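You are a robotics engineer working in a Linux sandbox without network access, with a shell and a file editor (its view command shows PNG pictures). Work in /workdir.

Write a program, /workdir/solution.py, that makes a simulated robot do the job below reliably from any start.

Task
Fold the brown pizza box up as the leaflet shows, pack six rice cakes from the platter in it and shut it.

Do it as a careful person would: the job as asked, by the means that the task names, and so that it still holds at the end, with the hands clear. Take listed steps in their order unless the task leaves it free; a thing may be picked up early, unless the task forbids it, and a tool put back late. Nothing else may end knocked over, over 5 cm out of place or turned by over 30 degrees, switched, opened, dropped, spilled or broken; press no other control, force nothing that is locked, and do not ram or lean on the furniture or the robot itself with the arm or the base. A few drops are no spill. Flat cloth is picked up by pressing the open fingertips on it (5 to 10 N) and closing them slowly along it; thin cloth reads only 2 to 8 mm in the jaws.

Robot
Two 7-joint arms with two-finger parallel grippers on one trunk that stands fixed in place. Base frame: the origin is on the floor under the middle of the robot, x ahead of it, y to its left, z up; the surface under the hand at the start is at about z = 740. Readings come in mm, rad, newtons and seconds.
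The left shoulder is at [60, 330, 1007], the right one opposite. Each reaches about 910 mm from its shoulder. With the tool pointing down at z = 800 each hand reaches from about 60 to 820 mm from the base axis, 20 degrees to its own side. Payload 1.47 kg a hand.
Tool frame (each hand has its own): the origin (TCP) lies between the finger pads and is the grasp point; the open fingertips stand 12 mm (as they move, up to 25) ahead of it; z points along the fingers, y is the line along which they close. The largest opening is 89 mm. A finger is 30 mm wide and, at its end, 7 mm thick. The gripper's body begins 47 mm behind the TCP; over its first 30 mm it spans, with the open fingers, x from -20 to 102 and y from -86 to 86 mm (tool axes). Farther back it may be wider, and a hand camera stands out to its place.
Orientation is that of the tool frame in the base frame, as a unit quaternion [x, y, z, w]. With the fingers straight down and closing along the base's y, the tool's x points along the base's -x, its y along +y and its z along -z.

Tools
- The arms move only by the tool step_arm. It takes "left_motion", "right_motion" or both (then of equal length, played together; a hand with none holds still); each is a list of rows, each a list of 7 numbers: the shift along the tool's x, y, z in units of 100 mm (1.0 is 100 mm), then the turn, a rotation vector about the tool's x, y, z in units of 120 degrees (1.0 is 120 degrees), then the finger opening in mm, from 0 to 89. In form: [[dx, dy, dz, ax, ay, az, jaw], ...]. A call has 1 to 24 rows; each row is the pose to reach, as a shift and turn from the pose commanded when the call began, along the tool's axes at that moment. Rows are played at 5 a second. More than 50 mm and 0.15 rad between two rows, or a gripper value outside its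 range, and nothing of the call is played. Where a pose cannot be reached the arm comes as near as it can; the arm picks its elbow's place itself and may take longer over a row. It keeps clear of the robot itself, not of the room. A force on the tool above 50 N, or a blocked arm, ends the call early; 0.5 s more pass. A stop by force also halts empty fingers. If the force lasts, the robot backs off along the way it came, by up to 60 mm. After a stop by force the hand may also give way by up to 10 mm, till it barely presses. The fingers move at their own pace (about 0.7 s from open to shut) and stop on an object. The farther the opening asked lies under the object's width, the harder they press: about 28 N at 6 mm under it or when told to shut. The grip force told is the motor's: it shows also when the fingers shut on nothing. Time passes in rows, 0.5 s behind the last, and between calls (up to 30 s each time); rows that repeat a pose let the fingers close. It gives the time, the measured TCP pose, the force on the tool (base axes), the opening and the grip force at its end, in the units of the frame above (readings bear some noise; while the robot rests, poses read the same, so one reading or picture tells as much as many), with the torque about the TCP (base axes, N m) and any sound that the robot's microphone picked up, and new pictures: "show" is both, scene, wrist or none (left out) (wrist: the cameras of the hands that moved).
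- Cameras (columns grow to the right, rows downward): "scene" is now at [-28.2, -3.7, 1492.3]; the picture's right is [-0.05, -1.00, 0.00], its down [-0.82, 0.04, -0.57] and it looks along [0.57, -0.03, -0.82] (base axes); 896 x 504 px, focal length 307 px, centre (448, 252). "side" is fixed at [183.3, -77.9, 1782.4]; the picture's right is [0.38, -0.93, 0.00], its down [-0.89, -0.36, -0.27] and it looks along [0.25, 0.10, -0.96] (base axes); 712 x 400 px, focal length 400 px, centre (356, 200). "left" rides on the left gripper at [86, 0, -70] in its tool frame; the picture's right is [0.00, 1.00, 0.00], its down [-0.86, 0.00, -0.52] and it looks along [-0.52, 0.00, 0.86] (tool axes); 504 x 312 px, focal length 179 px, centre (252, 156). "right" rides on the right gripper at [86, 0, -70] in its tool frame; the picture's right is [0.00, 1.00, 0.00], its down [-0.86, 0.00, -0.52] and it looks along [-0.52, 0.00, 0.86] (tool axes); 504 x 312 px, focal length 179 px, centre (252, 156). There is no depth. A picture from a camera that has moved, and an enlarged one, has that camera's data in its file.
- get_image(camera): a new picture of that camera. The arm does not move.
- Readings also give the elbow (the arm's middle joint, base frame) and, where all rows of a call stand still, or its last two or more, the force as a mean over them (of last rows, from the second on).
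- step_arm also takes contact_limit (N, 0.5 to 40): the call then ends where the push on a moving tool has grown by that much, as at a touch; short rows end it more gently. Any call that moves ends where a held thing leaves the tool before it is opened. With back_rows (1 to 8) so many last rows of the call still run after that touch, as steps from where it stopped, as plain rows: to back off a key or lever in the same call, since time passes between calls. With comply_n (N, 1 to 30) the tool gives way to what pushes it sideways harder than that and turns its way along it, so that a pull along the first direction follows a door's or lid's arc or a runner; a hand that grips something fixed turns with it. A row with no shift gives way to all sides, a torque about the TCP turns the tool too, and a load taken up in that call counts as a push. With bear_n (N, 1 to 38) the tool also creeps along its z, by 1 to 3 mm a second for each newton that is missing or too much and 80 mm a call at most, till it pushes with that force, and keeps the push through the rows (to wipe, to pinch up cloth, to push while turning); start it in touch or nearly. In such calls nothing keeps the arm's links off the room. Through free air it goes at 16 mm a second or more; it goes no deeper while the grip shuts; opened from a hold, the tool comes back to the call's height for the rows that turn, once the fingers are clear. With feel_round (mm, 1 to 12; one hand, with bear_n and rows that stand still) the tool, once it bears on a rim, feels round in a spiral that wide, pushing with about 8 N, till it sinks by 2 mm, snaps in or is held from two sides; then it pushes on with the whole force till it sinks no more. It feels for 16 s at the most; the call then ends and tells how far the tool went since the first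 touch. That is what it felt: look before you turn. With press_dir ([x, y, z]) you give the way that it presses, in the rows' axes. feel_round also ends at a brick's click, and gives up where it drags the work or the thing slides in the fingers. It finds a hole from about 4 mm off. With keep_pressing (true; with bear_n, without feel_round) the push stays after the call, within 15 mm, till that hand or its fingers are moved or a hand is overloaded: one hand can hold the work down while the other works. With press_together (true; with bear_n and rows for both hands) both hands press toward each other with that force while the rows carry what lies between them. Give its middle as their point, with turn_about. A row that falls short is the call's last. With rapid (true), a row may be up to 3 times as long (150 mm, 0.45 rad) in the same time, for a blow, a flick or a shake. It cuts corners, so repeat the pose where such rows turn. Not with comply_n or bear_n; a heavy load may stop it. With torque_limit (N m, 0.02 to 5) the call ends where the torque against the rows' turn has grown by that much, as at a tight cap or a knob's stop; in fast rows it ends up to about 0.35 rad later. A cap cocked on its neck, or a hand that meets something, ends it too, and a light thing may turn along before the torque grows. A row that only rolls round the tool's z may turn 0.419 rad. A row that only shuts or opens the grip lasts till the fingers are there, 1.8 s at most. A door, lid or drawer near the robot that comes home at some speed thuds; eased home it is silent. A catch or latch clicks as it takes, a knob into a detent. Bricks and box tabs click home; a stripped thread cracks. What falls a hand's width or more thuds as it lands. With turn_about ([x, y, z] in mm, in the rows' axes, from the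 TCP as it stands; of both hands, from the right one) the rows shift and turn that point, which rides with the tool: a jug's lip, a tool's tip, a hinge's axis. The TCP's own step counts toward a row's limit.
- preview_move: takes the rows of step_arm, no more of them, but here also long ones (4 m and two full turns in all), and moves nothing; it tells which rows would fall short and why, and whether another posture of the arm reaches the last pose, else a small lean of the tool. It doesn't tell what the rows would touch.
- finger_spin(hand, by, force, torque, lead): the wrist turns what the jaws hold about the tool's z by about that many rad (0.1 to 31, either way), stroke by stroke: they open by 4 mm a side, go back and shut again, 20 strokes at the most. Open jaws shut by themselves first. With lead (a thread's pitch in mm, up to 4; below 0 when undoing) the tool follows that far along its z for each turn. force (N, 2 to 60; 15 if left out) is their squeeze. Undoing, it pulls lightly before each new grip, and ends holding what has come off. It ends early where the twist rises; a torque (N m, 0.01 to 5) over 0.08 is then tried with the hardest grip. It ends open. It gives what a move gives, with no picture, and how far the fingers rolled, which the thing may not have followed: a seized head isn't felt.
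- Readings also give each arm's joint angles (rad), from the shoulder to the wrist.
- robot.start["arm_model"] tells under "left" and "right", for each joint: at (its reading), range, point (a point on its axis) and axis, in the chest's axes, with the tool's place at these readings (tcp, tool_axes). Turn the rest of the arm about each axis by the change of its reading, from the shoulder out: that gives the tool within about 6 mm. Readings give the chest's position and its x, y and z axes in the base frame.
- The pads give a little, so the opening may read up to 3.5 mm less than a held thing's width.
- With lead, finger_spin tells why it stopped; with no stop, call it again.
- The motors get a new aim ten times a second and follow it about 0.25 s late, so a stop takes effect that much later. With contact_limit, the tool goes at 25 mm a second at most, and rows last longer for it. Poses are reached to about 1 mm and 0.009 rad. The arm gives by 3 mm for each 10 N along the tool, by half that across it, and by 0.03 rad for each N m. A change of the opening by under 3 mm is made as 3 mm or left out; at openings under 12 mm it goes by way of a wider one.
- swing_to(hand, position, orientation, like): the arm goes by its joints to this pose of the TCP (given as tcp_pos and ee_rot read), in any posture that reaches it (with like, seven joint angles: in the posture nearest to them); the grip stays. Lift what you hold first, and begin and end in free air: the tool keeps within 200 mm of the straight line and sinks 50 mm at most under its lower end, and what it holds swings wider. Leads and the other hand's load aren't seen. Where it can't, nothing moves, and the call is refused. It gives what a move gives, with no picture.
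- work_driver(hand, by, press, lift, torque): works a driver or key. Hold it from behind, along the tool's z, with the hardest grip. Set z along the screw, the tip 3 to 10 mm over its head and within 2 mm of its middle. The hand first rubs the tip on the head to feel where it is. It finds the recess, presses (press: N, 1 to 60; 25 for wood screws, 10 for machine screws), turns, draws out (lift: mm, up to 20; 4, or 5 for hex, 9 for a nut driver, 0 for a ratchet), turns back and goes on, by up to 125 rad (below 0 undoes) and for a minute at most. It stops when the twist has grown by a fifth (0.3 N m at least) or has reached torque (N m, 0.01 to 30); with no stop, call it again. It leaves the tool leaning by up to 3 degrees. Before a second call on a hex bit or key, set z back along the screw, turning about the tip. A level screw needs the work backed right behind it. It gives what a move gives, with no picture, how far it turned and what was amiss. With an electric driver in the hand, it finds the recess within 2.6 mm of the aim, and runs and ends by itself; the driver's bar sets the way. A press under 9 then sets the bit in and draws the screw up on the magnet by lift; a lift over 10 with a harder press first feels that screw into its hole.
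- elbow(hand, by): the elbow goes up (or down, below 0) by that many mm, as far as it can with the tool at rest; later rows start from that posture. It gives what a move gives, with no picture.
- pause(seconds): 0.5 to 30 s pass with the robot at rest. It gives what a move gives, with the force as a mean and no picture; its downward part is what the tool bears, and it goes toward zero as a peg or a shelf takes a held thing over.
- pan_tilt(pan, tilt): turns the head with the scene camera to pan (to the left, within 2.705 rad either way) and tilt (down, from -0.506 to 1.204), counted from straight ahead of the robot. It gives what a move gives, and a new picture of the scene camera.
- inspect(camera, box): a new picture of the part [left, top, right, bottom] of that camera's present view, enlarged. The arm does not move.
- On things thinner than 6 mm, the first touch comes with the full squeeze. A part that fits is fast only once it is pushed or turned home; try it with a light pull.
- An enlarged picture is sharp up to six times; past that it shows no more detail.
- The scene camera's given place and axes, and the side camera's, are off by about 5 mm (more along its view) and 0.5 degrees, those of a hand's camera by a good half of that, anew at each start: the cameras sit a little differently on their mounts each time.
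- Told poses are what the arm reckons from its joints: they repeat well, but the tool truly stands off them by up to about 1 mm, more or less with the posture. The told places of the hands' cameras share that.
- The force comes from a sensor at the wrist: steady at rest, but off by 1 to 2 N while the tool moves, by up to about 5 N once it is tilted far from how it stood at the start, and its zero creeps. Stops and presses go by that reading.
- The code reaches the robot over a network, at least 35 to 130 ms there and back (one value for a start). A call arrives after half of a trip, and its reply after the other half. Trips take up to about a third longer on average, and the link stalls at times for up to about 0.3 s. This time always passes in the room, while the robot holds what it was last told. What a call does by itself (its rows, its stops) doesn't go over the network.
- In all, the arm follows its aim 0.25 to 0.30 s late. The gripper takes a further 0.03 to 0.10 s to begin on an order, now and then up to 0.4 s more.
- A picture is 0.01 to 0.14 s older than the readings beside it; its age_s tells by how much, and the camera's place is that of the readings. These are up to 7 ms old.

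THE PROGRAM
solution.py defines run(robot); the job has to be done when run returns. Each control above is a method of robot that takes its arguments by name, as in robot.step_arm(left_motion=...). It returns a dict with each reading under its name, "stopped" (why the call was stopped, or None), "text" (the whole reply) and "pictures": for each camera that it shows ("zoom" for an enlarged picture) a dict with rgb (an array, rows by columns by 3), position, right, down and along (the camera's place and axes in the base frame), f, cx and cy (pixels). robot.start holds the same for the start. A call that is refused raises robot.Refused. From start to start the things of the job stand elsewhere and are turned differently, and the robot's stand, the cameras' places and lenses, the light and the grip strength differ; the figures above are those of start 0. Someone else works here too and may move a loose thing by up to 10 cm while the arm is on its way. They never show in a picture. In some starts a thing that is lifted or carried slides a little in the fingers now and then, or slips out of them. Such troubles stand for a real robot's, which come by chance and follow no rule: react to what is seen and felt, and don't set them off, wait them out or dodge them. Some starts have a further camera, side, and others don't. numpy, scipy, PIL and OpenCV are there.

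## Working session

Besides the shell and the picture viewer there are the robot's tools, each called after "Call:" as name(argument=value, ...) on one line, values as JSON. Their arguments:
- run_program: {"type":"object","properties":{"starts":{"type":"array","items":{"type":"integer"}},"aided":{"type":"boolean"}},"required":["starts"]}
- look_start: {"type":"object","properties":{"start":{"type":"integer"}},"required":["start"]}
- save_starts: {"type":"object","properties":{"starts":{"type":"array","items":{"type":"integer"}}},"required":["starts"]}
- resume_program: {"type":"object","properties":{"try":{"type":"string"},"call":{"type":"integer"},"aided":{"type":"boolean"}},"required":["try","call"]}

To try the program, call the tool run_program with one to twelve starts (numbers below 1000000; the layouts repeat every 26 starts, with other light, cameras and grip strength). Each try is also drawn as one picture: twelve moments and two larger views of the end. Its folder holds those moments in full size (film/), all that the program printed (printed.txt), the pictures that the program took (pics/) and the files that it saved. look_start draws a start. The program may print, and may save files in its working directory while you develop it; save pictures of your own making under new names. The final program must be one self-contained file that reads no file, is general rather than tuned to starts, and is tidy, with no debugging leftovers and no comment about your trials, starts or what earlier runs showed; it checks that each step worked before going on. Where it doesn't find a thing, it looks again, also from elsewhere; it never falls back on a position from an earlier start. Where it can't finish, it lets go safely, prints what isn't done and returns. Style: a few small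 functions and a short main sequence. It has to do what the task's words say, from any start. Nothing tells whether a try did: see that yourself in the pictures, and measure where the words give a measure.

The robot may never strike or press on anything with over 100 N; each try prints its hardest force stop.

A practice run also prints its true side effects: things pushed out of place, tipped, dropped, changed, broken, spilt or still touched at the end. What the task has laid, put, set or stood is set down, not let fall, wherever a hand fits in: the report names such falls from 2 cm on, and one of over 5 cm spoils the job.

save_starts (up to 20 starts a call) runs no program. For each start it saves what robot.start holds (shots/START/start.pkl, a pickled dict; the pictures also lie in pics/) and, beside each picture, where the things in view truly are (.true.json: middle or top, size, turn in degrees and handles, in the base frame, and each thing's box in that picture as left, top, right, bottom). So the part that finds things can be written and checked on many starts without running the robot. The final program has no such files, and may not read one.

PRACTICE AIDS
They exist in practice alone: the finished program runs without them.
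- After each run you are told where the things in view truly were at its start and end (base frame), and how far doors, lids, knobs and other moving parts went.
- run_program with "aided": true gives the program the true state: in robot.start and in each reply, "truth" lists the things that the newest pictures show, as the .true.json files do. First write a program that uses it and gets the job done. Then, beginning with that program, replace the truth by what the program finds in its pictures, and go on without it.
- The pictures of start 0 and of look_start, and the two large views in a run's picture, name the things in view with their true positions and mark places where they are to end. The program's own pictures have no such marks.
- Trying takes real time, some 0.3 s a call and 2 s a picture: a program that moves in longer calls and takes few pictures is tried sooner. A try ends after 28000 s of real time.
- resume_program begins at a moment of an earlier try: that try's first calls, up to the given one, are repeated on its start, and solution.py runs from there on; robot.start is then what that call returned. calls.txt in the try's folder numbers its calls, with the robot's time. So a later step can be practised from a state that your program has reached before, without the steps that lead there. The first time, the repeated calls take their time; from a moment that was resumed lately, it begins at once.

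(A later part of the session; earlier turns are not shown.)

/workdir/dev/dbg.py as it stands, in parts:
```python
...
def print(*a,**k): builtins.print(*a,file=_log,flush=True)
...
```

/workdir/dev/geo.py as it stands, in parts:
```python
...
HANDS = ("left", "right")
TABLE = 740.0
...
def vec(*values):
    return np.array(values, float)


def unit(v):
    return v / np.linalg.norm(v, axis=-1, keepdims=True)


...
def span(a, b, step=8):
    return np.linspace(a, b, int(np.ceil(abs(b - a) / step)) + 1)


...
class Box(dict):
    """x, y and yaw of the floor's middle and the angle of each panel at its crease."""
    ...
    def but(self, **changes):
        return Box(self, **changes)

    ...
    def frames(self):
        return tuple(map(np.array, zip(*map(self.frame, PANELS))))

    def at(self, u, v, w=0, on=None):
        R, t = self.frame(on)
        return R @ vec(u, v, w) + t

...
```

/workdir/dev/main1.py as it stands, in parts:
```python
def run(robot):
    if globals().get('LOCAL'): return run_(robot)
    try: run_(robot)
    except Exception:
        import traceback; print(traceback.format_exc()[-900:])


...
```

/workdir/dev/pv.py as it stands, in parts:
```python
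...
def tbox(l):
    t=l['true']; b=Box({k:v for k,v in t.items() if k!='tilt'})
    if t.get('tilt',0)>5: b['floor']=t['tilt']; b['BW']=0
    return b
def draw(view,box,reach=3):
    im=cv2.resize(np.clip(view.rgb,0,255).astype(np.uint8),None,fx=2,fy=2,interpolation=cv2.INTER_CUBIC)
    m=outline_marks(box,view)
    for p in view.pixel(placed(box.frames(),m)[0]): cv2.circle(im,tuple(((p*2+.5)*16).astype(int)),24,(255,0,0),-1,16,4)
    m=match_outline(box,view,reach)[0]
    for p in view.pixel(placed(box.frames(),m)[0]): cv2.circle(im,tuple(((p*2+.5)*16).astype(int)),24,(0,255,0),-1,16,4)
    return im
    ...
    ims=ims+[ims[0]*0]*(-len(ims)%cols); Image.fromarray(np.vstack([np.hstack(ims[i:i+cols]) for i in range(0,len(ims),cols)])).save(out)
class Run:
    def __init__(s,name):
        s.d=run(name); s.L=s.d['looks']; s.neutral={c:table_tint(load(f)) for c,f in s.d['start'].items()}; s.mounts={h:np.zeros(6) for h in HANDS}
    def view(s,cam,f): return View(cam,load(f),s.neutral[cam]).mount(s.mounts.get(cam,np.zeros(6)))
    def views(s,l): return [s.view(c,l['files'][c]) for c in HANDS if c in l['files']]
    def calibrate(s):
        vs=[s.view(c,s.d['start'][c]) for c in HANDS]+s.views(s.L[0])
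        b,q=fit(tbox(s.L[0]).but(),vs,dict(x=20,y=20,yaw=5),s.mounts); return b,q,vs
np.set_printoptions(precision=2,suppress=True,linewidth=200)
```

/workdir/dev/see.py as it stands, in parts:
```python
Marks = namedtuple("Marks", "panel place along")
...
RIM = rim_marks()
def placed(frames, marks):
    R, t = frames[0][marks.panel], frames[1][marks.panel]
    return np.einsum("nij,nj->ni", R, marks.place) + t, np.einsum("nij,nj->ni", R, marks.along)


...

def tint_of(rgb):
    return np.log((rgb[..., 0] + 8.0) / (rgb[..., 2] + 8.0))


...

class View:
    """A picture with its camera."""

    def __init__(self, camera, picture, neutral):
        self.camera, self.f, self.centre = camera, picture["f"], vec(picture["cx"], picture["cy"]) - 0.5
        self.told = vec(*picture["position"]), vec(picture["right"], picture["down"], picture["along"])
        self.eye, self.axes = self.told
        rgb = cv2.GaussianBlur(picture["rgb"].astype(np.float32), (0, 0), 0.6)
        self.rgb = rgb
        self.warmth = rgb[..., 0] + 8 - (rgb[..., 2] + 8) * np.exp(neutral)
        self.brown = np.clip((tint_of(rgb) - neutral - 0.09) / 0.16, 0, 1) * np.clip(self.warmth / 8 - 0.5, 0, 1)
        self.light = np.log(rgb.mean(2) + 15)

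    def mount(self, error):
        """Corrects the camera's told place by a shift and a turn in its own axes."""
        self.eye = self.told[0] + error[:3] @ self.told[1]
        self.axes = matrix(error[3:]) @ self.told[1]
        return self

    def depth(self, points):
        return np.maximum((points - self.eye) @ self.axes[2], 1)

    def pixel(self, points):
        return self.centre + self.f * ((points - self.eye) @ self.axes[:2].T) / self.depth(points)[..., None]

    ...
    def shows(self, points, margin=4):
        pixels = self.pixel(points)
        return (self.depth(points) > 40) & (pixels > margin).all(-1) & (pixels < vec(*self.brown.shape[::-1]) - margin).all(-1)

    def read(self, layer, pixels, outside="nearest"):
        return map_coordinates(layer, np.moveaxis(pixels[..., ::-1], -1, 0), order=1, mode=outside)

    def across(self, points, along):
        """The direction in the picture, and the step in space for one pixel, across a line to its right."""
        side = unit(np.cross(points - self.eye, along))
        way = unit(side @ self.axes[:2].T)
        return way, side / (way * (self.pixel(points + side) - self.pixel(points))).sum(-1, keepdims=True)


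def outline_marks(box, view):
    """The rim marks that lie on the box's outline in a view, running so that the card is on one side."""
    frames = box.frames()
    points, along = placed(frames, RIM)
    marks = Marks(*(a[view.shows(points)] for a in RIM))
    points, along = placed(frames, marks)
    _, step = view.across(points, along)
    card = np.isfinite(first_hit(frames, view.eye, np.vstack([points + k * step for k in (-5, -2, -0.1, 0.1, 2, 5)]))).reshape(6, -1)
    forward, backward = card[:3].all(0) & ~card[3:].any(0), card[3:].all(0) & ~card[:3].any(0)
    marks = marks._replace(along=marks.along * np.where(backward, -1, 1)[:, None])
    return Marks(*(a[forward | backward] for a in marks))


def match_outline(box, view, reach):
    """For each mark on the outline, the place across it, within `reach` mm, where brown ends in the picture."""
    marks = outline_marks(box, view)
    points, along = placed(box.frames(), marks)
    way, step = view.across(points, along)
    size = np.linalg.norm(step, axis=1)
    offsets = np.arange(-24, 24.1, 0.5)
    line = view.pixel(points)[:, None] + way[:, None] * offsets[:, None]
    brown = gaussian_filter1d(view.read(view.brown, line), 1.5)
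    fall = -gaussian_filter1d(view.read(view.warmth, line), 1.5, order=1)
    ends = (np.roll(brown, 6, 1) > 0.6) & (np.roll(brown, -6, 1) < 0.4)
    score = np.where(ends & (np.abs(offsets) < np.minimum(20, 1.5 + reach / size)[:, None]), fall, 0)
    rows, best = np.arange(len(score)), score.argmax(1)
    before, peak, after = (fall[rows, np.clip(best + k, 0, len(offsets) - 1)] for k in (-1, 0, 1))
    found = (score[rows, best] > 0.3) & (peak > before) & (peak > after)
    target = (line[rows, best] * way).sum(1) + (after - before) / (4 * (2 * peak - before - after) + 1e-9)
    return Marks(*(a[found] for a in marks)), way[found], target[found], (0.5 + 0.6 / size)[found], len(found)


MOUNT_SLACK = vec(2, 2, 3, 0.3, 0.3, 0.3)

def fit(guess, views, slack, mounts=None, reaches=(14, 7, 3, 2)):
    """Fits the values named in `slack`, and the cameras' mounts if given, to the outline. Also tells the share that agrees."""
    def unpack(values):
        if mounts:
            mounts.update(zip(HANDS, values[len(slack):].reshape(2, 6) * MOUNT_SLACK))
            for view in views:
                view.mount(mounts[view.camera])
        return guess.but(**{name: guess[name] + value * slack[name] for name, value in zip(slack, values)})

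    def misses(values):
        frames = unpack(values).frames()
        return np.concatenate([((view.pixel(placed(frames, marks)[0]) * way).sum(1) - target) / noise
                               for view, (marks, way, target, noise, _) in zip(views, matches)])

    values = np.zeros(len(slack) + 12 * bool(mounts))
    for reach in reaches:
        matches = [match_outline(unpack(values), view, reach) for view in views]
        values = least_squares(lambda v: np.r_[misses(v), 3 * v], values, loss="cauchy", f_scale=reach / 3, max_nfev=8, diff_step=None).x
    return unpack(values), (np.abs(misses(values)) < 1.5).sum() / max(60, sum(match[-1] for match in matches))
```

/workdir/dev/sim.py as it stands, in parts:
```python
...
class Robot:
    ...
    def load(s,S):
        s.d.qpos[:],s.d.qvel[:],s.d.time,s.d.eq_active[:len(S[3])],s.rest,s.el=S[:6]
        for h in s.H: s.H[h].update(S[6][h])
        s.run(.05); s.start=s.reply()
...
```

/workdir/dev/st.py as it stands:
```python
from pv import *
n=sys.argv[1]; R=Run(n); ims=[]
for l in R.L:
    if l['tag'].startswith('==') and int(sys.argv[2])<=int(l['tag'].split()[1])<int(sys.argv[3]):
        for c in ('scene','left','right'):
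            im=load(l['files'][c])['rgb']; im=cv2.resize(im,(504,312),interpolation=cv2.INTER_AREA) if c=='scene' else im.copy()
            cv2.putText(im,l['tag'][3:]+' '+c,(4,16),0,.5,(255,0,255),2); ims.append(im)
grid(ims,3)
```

View /workdir/my/s.png

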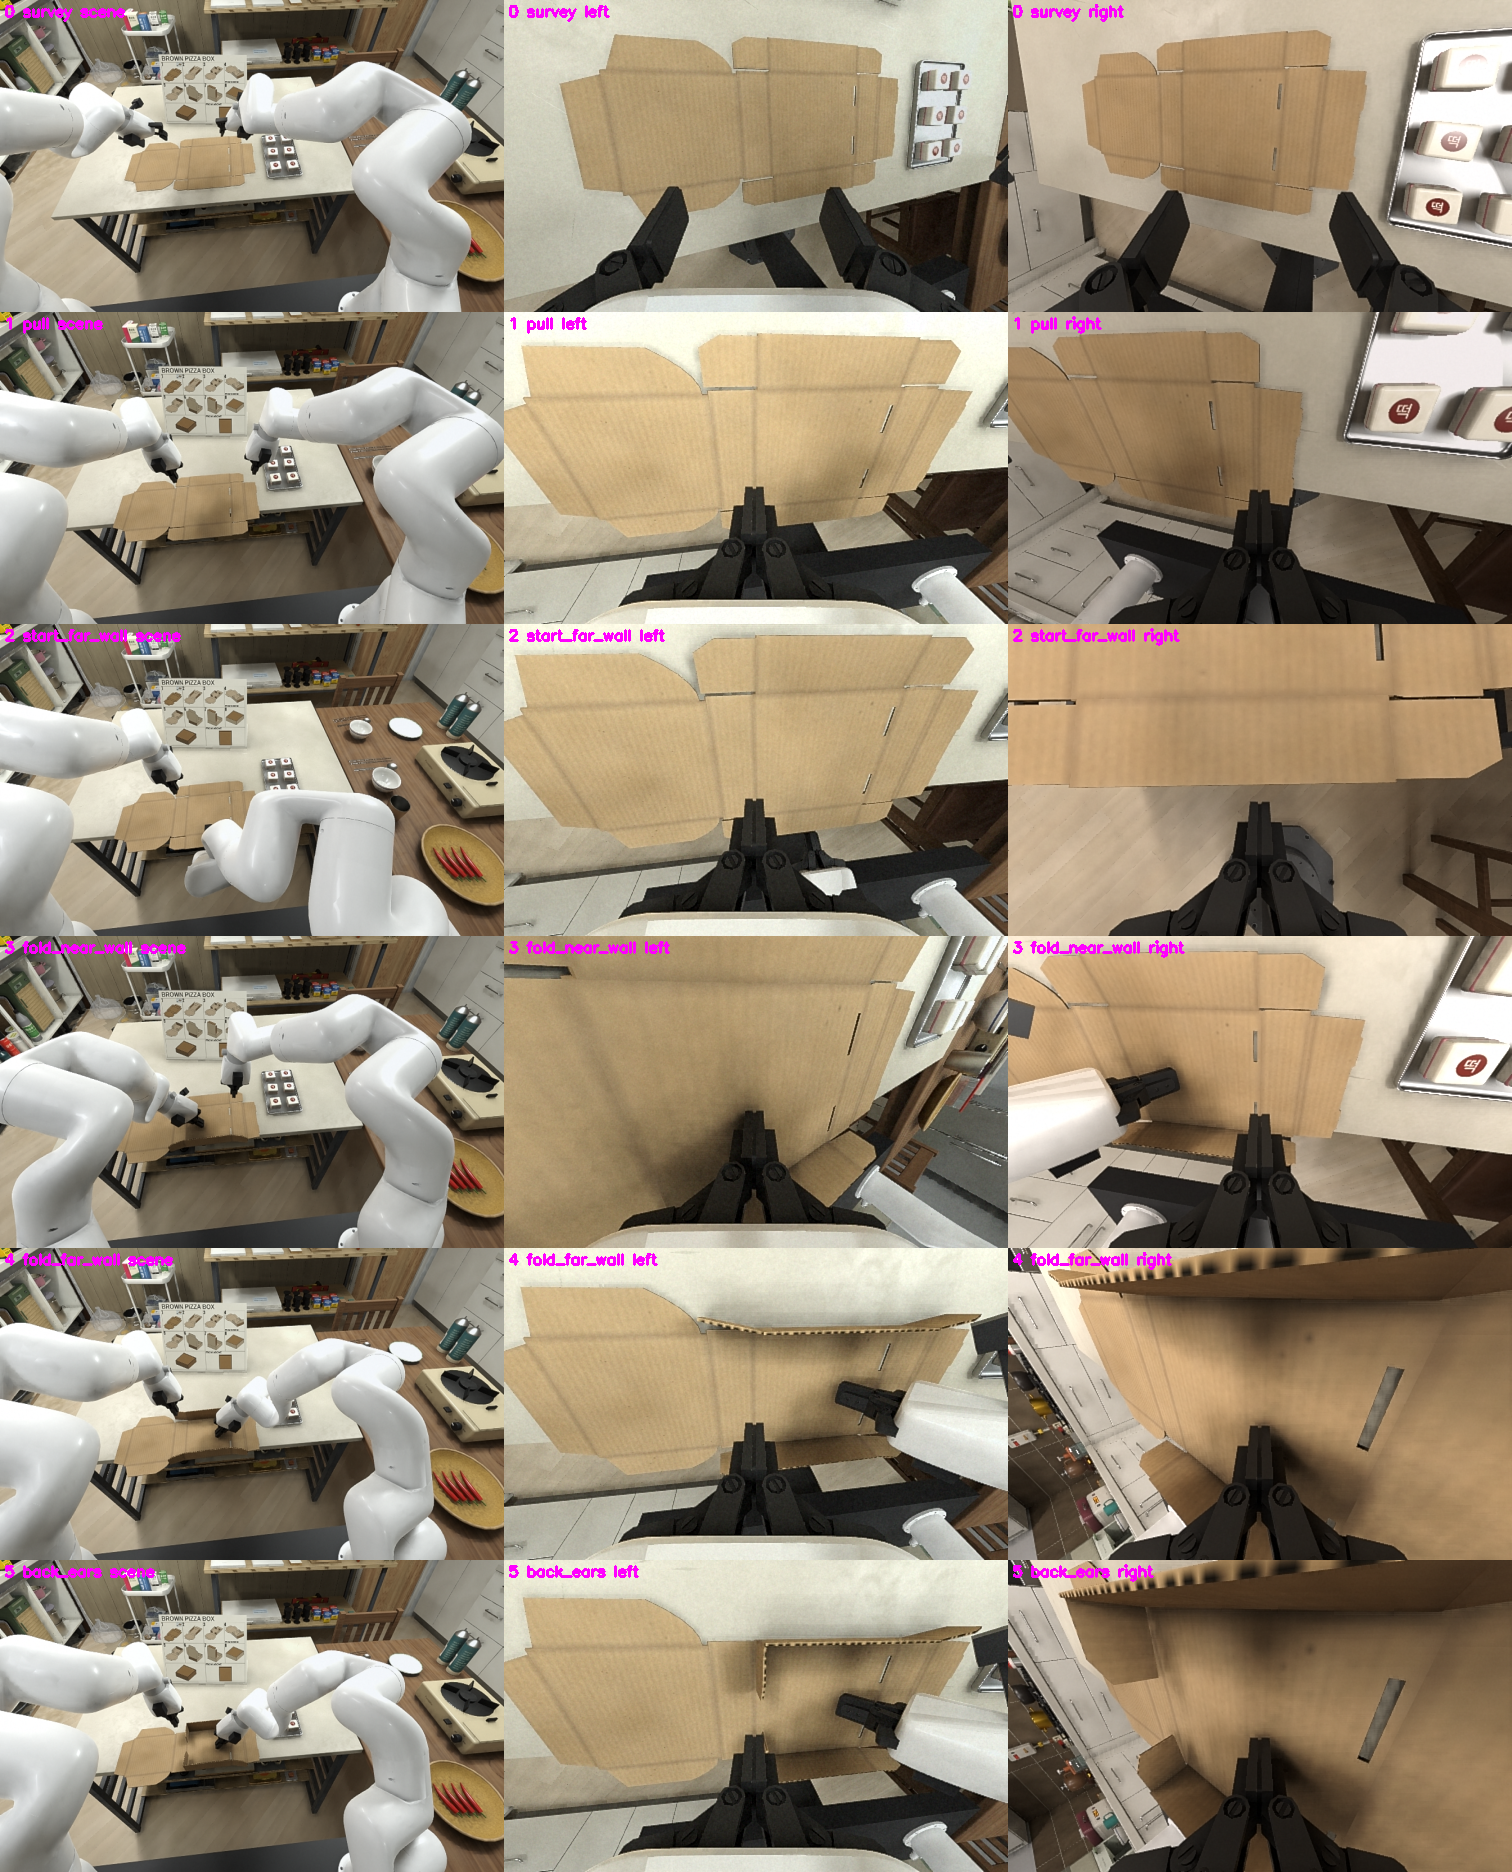

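```bash
cd /workdir/dev; python3 st.py 025_start12 6 13; cp ../my/s.png ../my/s1.png; python3 st.py 025_start12 13 20
```

```text
(no output)
```

View /workdir/my/s1.png

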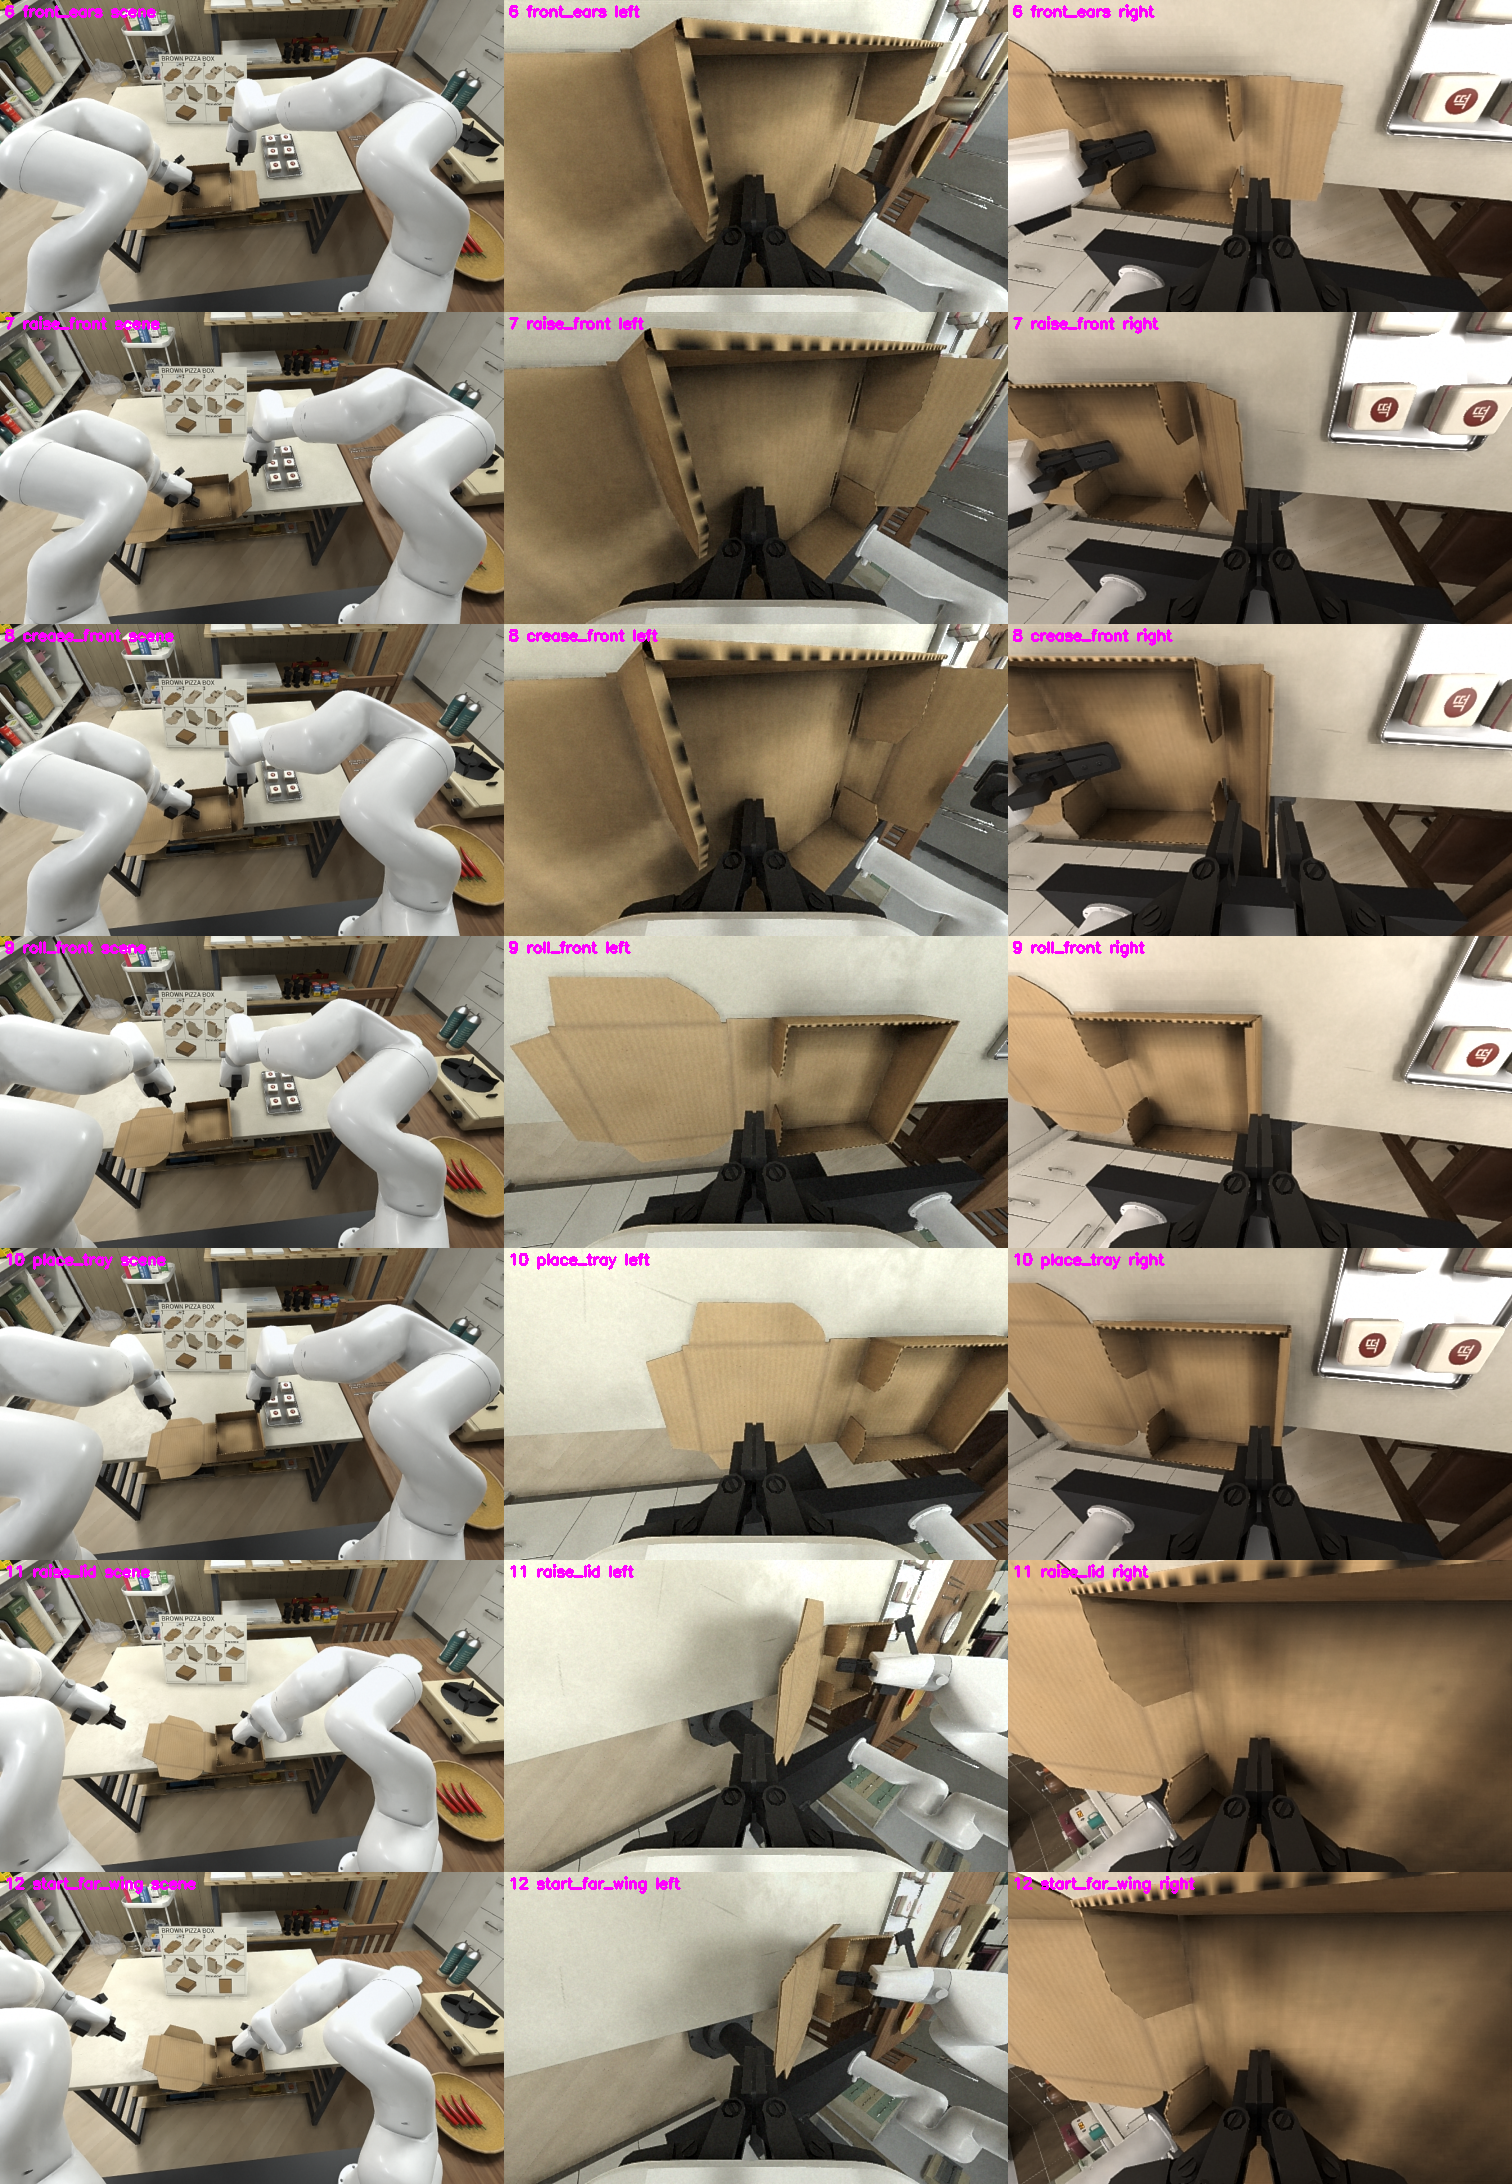

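View /workdir/my/s.png

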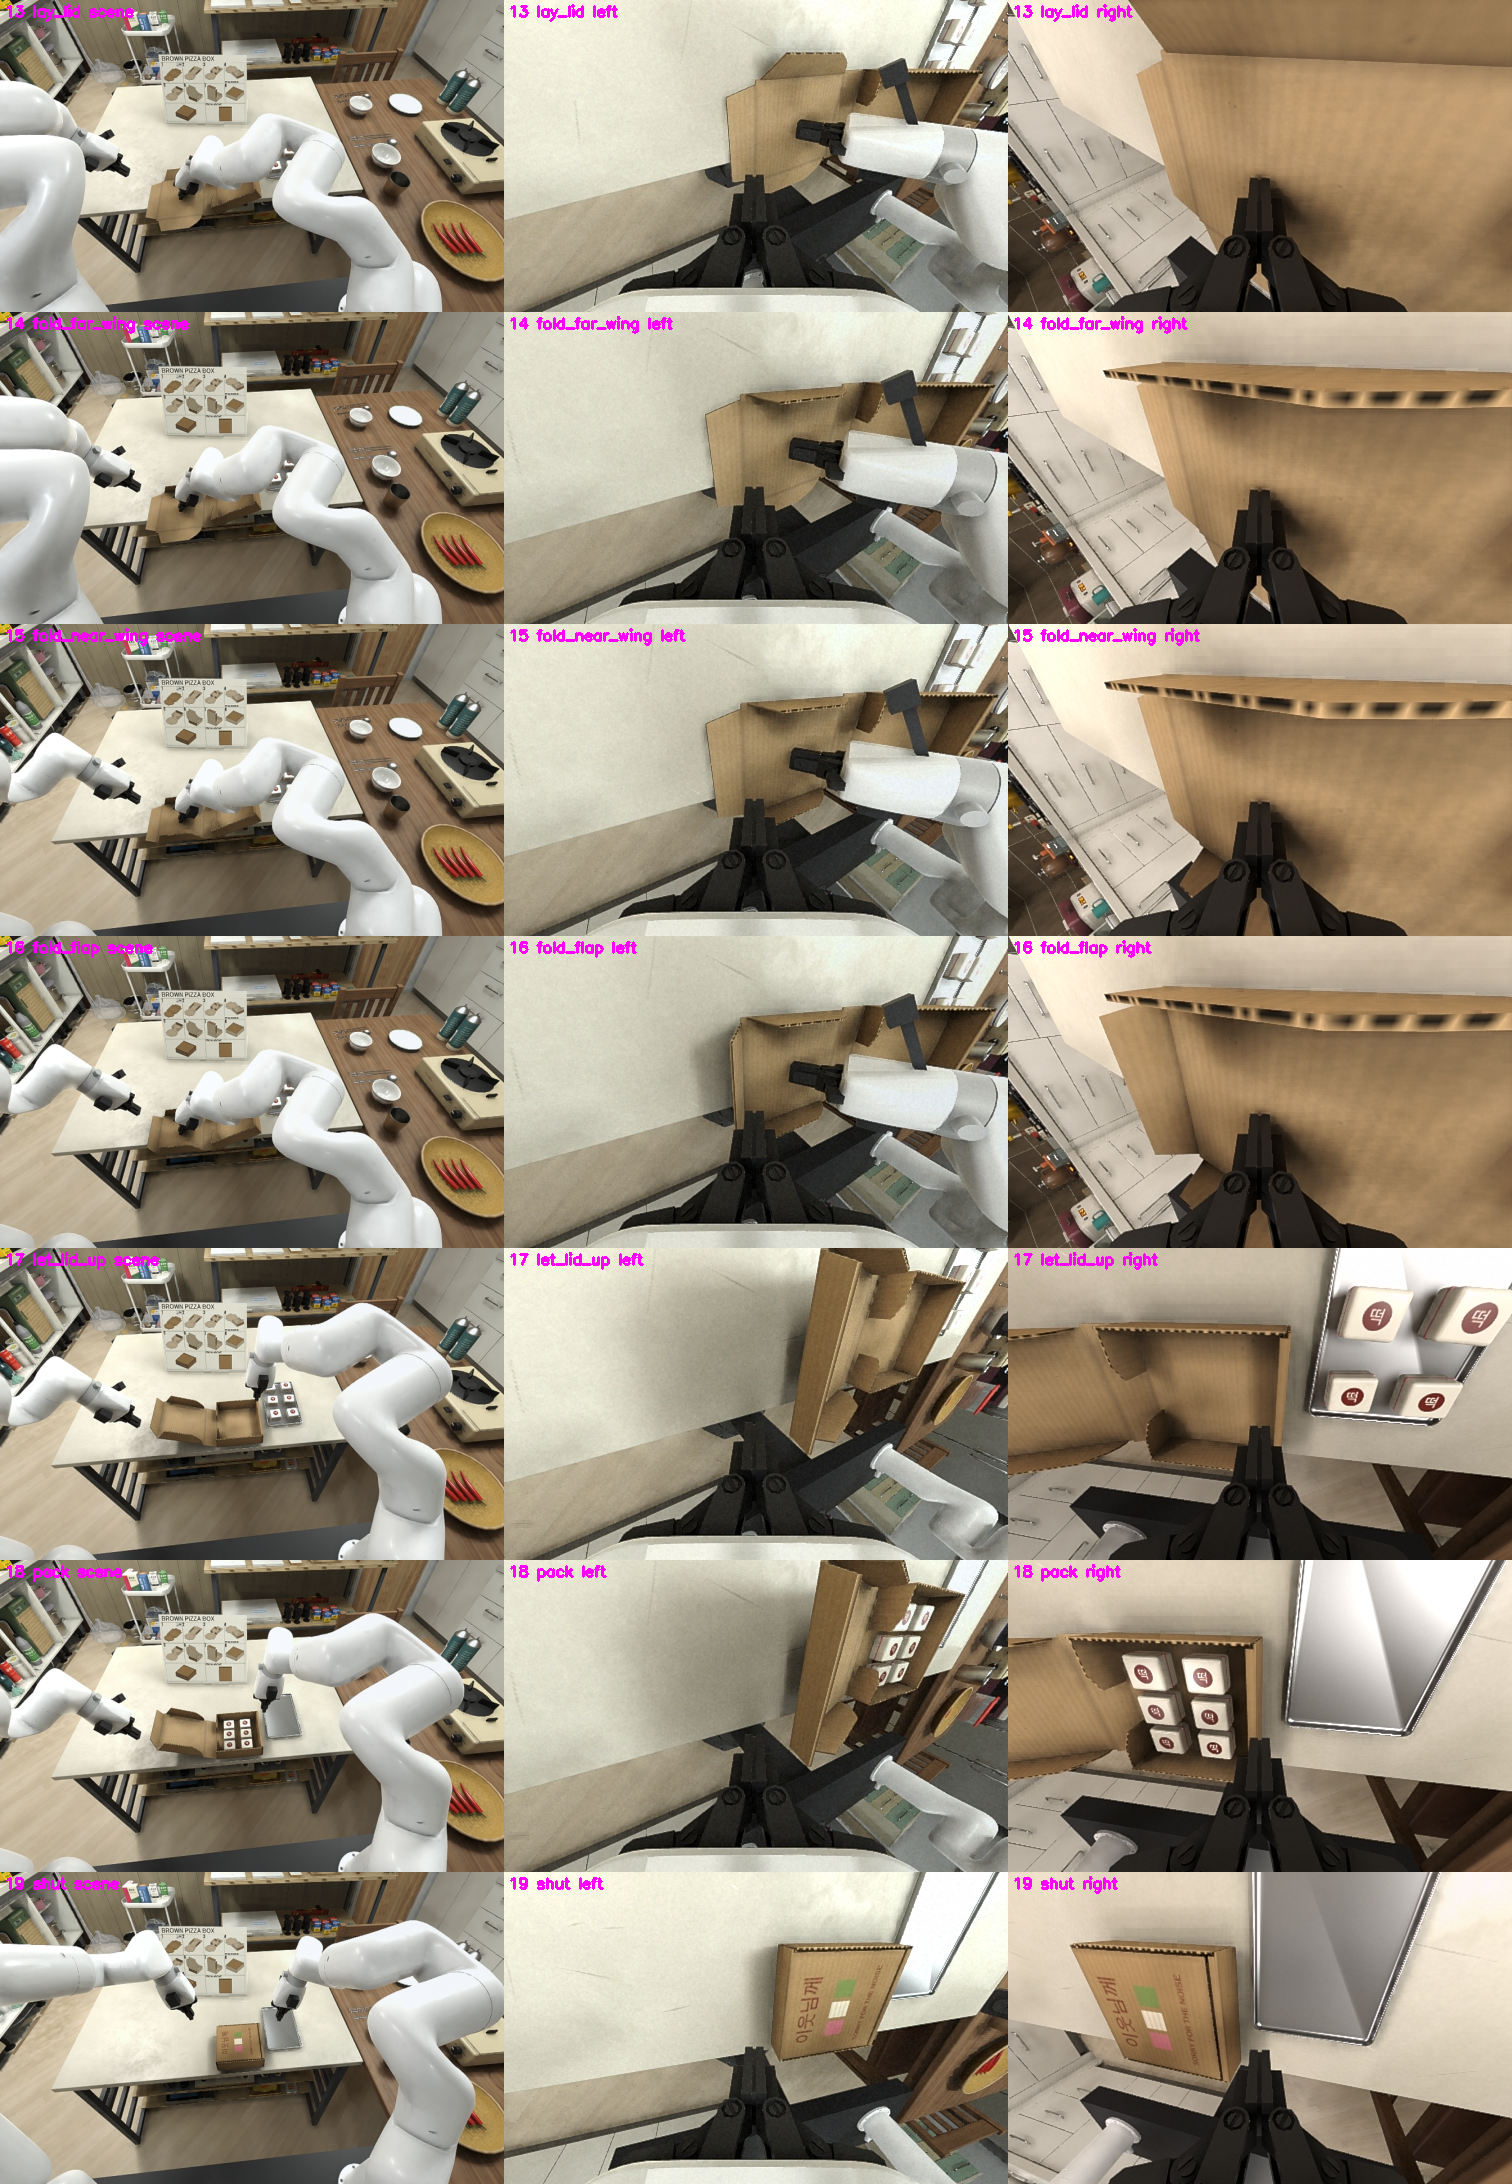

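```bash
cd /workdir/dev; cp see.py see_old.py; python3 - <<'E'
s=open('see.py').read()
a=s.index('def tint_of'); b=s.index('    def mount(self')
s=s[:a]+'''class View:
    """A picture with its camera; `card` is the tint that this camera gives to the card."""

    def __init__(self, camera, picture, card=0.5):
        self.camera, self.f, self.centre = camera, picture["f"], vec(picture["cx"], picture["cy"]) - 0.5
        self.told = vec(*picture["position"]), vec(picture["right"], picture["down"], picture["along"])
        self.eye, self.axes = self.told
        self.rgb = cv2.GaussianBlur(picture["rgb"].astype(np.float32), (0, 0), 0.6)
        red, green, blue = np.moveaxis(self.rgb + 8, 2, 0)
        self.tint, self.light = np.log(red / blue), np.log(red + green + blue + 20)
        self.warmth = red - blue * np.exp(card - 0.34)
        self.brown = np.clip((self.tint - card + 0.25) / 0.16, 0, 1) * np.clip(self.warmth / 8 - 0.5, 0, 1)

'''+s[b:]
s=s.replace('''    def read(self, layer, pixels, outside="nearest"):
        return map_coordinates(layer, np.moveaxis(pixels[..., ::-1], -1, 0), order=1, mode=outside)
''','''    def read(self, layer, pixels):
        return map_coordinates(layer, np.moveaxis(pixels[..., ::-1], -1, 0), order=1, mode="nearest")

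    def contrast(self, layer, inside, outside):
        """By how much a layer is higher at the first points than at the second, up to a limit."""
        rise = self.read(layer, self.pixel(inside)) - self.read(layer, self.pixel(outside))
        return np.clip(rise, -0.25, 0.25) * 4 * self.shows(outside)
''')
s+='''

def search(guess, views, reach):
    """The place within `reach` mm of a guess at which the box's outline best parts brown from other colours."""
    shifts = np.stack(np.meshgrid(span(-reach, reach, 12), span(-reach, reach, 12), 0), -1).reshape(-1, 1, 3)

    def best_shift(box):
        score = 0
        for view in views:
            points, along = (a[::4] for a in placed(box.frames(), outline_marks(box, view, RIM)))
            step = 10 * unit(view.across(points, along)[1])
            score += view.contrast(view.tint, points - step + shifts, points + step + shifts).sum(1)
        x, y, _ = shifts[score.argmax(), 0]
        return score.max(), box.but(x=box["x"] + x, y=box["y"] + y)
    return max((best_shift(guess.but(yaw=guess["yaw"] + by)) for by in range(-30, 31, 5)), key=lambda found: found[0])[1]


def card_tint(box, view):
    points = vec(*[box.at(u, v) for u in span(-75, 75, 15) for v in span(-180, 300, 15)])
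    return np.percentile(view.read(view.tint, view.pixel(points[view.shows(points)])), 70)


def table_edge(box, views):
    """The x of the table's near edge, where the pale top ends."""
    xs = span(160, box["x"] - 60, 1)
    points = np.stack(np.meshgrid(xs, box["y"] + span(-350, 450, 10), TABLE), -1)[:, :, 0]
    steps = [view.contrast(view.light, points + k * X, points - k * X).mean(0) for view in views for k in (1.5, 3, 6)]
    return xs[np.sum(steps, 0).argmax()], np.mean(steps, 0)
'''
s=s.replace('''def outline_marks(box, view):''','''def outline_marks(box, view, marks):''').replace('''    points, along = placed(frames, RIM)
    marks = Marks(*(a[view.shows(points)] for a in RIM))
''','').replace('''    marks = outline_marks(box, view)
''','''    marks = outline_marks(box, view, in_view(box, view))
''').replace('def outline_marks','''def in_view(box, view):
    shown = view.shows(placed(box.frames(), RIM)[0])
    return Marks(*(a[shown] for a in RIM))


def outline_marks''')
s=s.replace('zip(HANDS, values[len(slack):].reshape(2, 6) * MOUNT_SLACK)','zip(CAMERAS, values[len(slack):].reshape(3, 6) * MOUNT_SLACK)').replace('12 * bool','18 * bool').replace('MOUNT_SLACK = vec(2, 2, 3, 0.3, 0.3, 0.3)','CAMERAS = (*HANDS, "scene")\nMOUNT_SLACK = np.outer([1, 1, 2], [2, 2, 3, 0.3, 0.3, 0.3])')
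open('see.py','w').write(s)
p=open('pv.py').read()
p=p.replace('outline_marks(box,view)','outline_marks(box,view,in_view(box,view))')
p=p[:p.index('class Run')]+'''class Run:
    def __init__(s,name):
        s.d=run(name); s.L=s.d['looks']; s.card={c:.5 for c in CAMERAS}; s.mounts={h:np.zeros(6) for h in CAMERAS}
    def view(s,cam,f): return View(cam,load(f),s.card[cam]).mount(s.mounts[cam])
    def views(s,l,cams=HANDS): return [s.view(c,l['files'][c]) for c in cams if c in l['files']]
    def calibrate(s):
        c=f"/tmp/cal_{s.d['name']}.pkl"
        if os.path.exists(c): s.card,s.mounts,b,q=pickle.load(open(c,'rb')); return b,q
        b=tbox(s.L[0]); s.card={v.camera:card_tint(b,v) for v in s.views(s.L[0],CAMERAS)}
        vs=[s.view(c,s.d['start'][c]) for c in CAMERAS]+s.views(s.L[0],CAMERAS)
        b,q=fit(b,vs,dict(x=20,y=20,yaw=5),s.mounts); pickle.dump((s.card,s.mounts,b,q),open(c,'wb')); return b,q
np.set_printoptions(precision=2,suppress=True,linewidth=200)
'''
open('pv.py','w').write(p)
E
cat > ev2.py <<'E'
from pv import *
lay=json.load(open('layouts.json'))
for n in sorted(lay,key=int)[int(sys.argv[1])::2]:
    if not os.path.exists(f'/workdir/shots/{n}/start.pkl'): continue
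    st=pickle.load(open(f'/workdir/shots/{n}/start.pkl','rb')); vs=[View(c,st['pictures'][c]) for c in CAMERAS]
    t=time.time(); b=search(Box(x=550,y=50,yaw=0),vs,280); t=time.time()-t
    card={v.camera:card_tint(b,v) for v in vs}; vs=[View(c,st['pictures'][c],card[c]) for c in CAMERAS]
    f,q=fit(b,vs,dict(x=20,y=20,yaw=5)); e,sc=table_edge(f,vs)
    print(n,lay[n][0][:2],np.array([b['x'],b['y'],b['yaw']])-[*lay[n][0][:2],0],np.array([f['x'],f['y'],f['yaw']])-[*lay[n][0][:2],0],round(q,2),round(t,1),np.array(list(card.values())),'edge',round(e-lay[n][1][0]+200,1),sc.max().round(2))
E
rm -f /tmp/cal_*; (python3 ev2.py 0 > /tmp/o0 2>&1 & python3 ev2.py 1 > /tmp/o1 2>&1; wait); cat /tmp/o0 /tmp/o1
```

```text
0 [463.0, 117.0] [-2.36 -1.47  0.  ] [-7.3   1.5   0.12] 0.45 4.3 [0.45 0.49 0.42] edge -6.2 0.59
2 [650.0, 116.0] [ 1.28 -0.47  0.  ] [ -3.58 -12.03   0.15] 0.48 3.9 [0.38 0.51 0.39] edge -2.4 0.69
4 [600.0, 116.0] [ 3.62 -0.47  0.  ] [-0.27  0.05 -0.14] 0.54 2.8 [0.53 0.44 0.52] edge 0.8 0.67
6 [600.0, 116.0] [ 3.62 -0.47  0.  ] [ 1.75 -8.24  0.35] 0.67 2.7 [0.59 0.47 0.52] edge 0.8 0.86
8 [600.0, 116.0] [ 3.62 -0.47  0.  ] [-2.18 -0.21  0.06] 0.56 2.9 [0.39 0.4  0.44] edge -0.1 0.69
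10 [600.0, 116.0] [ 3.62 -0.47  0.  ] [-3.34  0.31 -0.12] 0.43 3.4 [0.44 0.44 0.49] edge -5.2 0.45
12 [650.0, 116.0] [ 1.28 -0.47  0.  ] [-2.19  4.27  0.64] 0.38 4.5 [0.42 0.49 0.43] edge -5.1 0.43
14 [600.0, 116.0] [ 3.62 -0.47  0.  ] [2.08 2.   0.15] 0.55 4.5 [0.31 0.32 0.3 ] edge 2.4 0.52
16 [500.0, 16.0] [-3.62  4.21  0.  ] [-2.72  0.75  0.14] 0.65 3.9 [0.47 0.49 0.52] edge -2.4 0.33
18 [600.0, 116.0] [-8.3  -0.47  0.  ] [-0.67  3.63  0.15] 0.46 2.9 [0.41 0.41 0.46] edge -1.4 0.68
20 [550.0, 66.0] [-5.96  1.87  0.  ] [0.94 0.   0.17] 0.5 3.6 [0.43 0.44 0.52] edge 2.0 0.39
22 [600.0, 116.0] [ 3.62 -0.47  0.  ] [-0.38  0.8  -0.  ] 0.58 3.6 [0.38 0.38 0.42] edge 0.8 0.7
24 [500.0, 66.0] [8.3  1.87 0.  ] [1.84 5.7  0.18] 0.47 4.4 [0.52 0.45 0.52] edge 1.9 0.67
26 [463.0, 117.0] [-2.36 -1.47  0.  ] [-3.39 -3.31 -0.16] 0.6 4.5 [0.47 0.51 0.33] edge -1.2 0.56
78 [463.0, 117.0] [-2.36 -1.47  0.  ] [-1.2  -0.28  0.07] 0.55 4.5 [0.55 0.47 0.44] edge -2.1 0.4
1 [600.0, 116.0] [-8.3  -0.47  0.  ] [-0.22 -0.45 -0.24] 0.44 4.2 [0.36 0.39 0.38] edge 0.9 0.52
3 [600.0, 116.0] [ 3.62 -0.47  0.  ] [3.14 3.9  0.21] 0.55 4.0 [0.51 0.53 0.52] edge 1.5 0.82
5 [600.0, 116.0] [ 3.62 -0.47  0.  ] [ 2.   -0.97 -0.06] 0.89 4.2 [0.49 0.49 0.49] edge 2.4 0.61
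7 [500.0, 116.0] [-3.62 -0.47  0.  ] [ 0.15  0.51 -0.06] 0.67 3.2 [0.38 0.46 0.41] edge -0.4 0.47
9 [500.0, 116.0] [-3.62 11.45  0.  ] [-0.1   2.13  0.3 ] 0.69 4.8 [0.51 0.7  0.46] edge -1.1 0.39
11 [500.0, 66.0] [-3.62 13.79  0.  ] [-3.77  7.53  0.11] 0.44 5.2 [0.51 0.48 0.51] edge 7.6 0.32
13 [600.0, 116.0] [ 3.62 -0.47  0.  ] [-3.46 -0.   -0.13] 0.56 4.0 [0.38 0.35 0.35] edge -3.3 0.66
15 [600.0, 116.0] [ 3.62 -0.47  0.  ] [-1.5   2.17 -0.01] 0.53 3.4 [0.34 0.41 0.35] edge -2.3 0.68
17 [550.0, 66.0] [5.96 1.87 0.  ] [ 2.44 -0.58  0.2 ] 0.59 2.9 [0.55 0.48 0.53] edge 1.7 0.54
19 [600.0, 116.0] [ 3.62 -0.47  0.  ] [-2.29 -2.68  0.45] 0.57 4.2 [0.46 0.45 0.55] edge -2.2 0.63
21 [500.0, 16.0] [-3.62  4.21  0.  ] [-4.38 -2.35  0.36] 0.62 4.3 [0.44 0.42 0.43] edge -6.2 0.33
23 [500.0, 116.0] [-3.62 -0.47  0.  ] [-0.06 -7.54 -0.1 ] 0.71 4.6 [0.52 0.49 0.49] edge -0.0 0.46
25 [600.0, 66.0] [3.62 1.87 0.  ] [ 0.54 -1.39 -0.05] 0.52 4.3 [0.52 0.53 0.57] edge 1.7 0.77
52 [463.0, 117.0] [-2.36 -1.47  0.  ] [-0.26 -0.93 -0.13] 0.46 4.4 [0.4  0.41 0.46] edge -13.1 0.33
```

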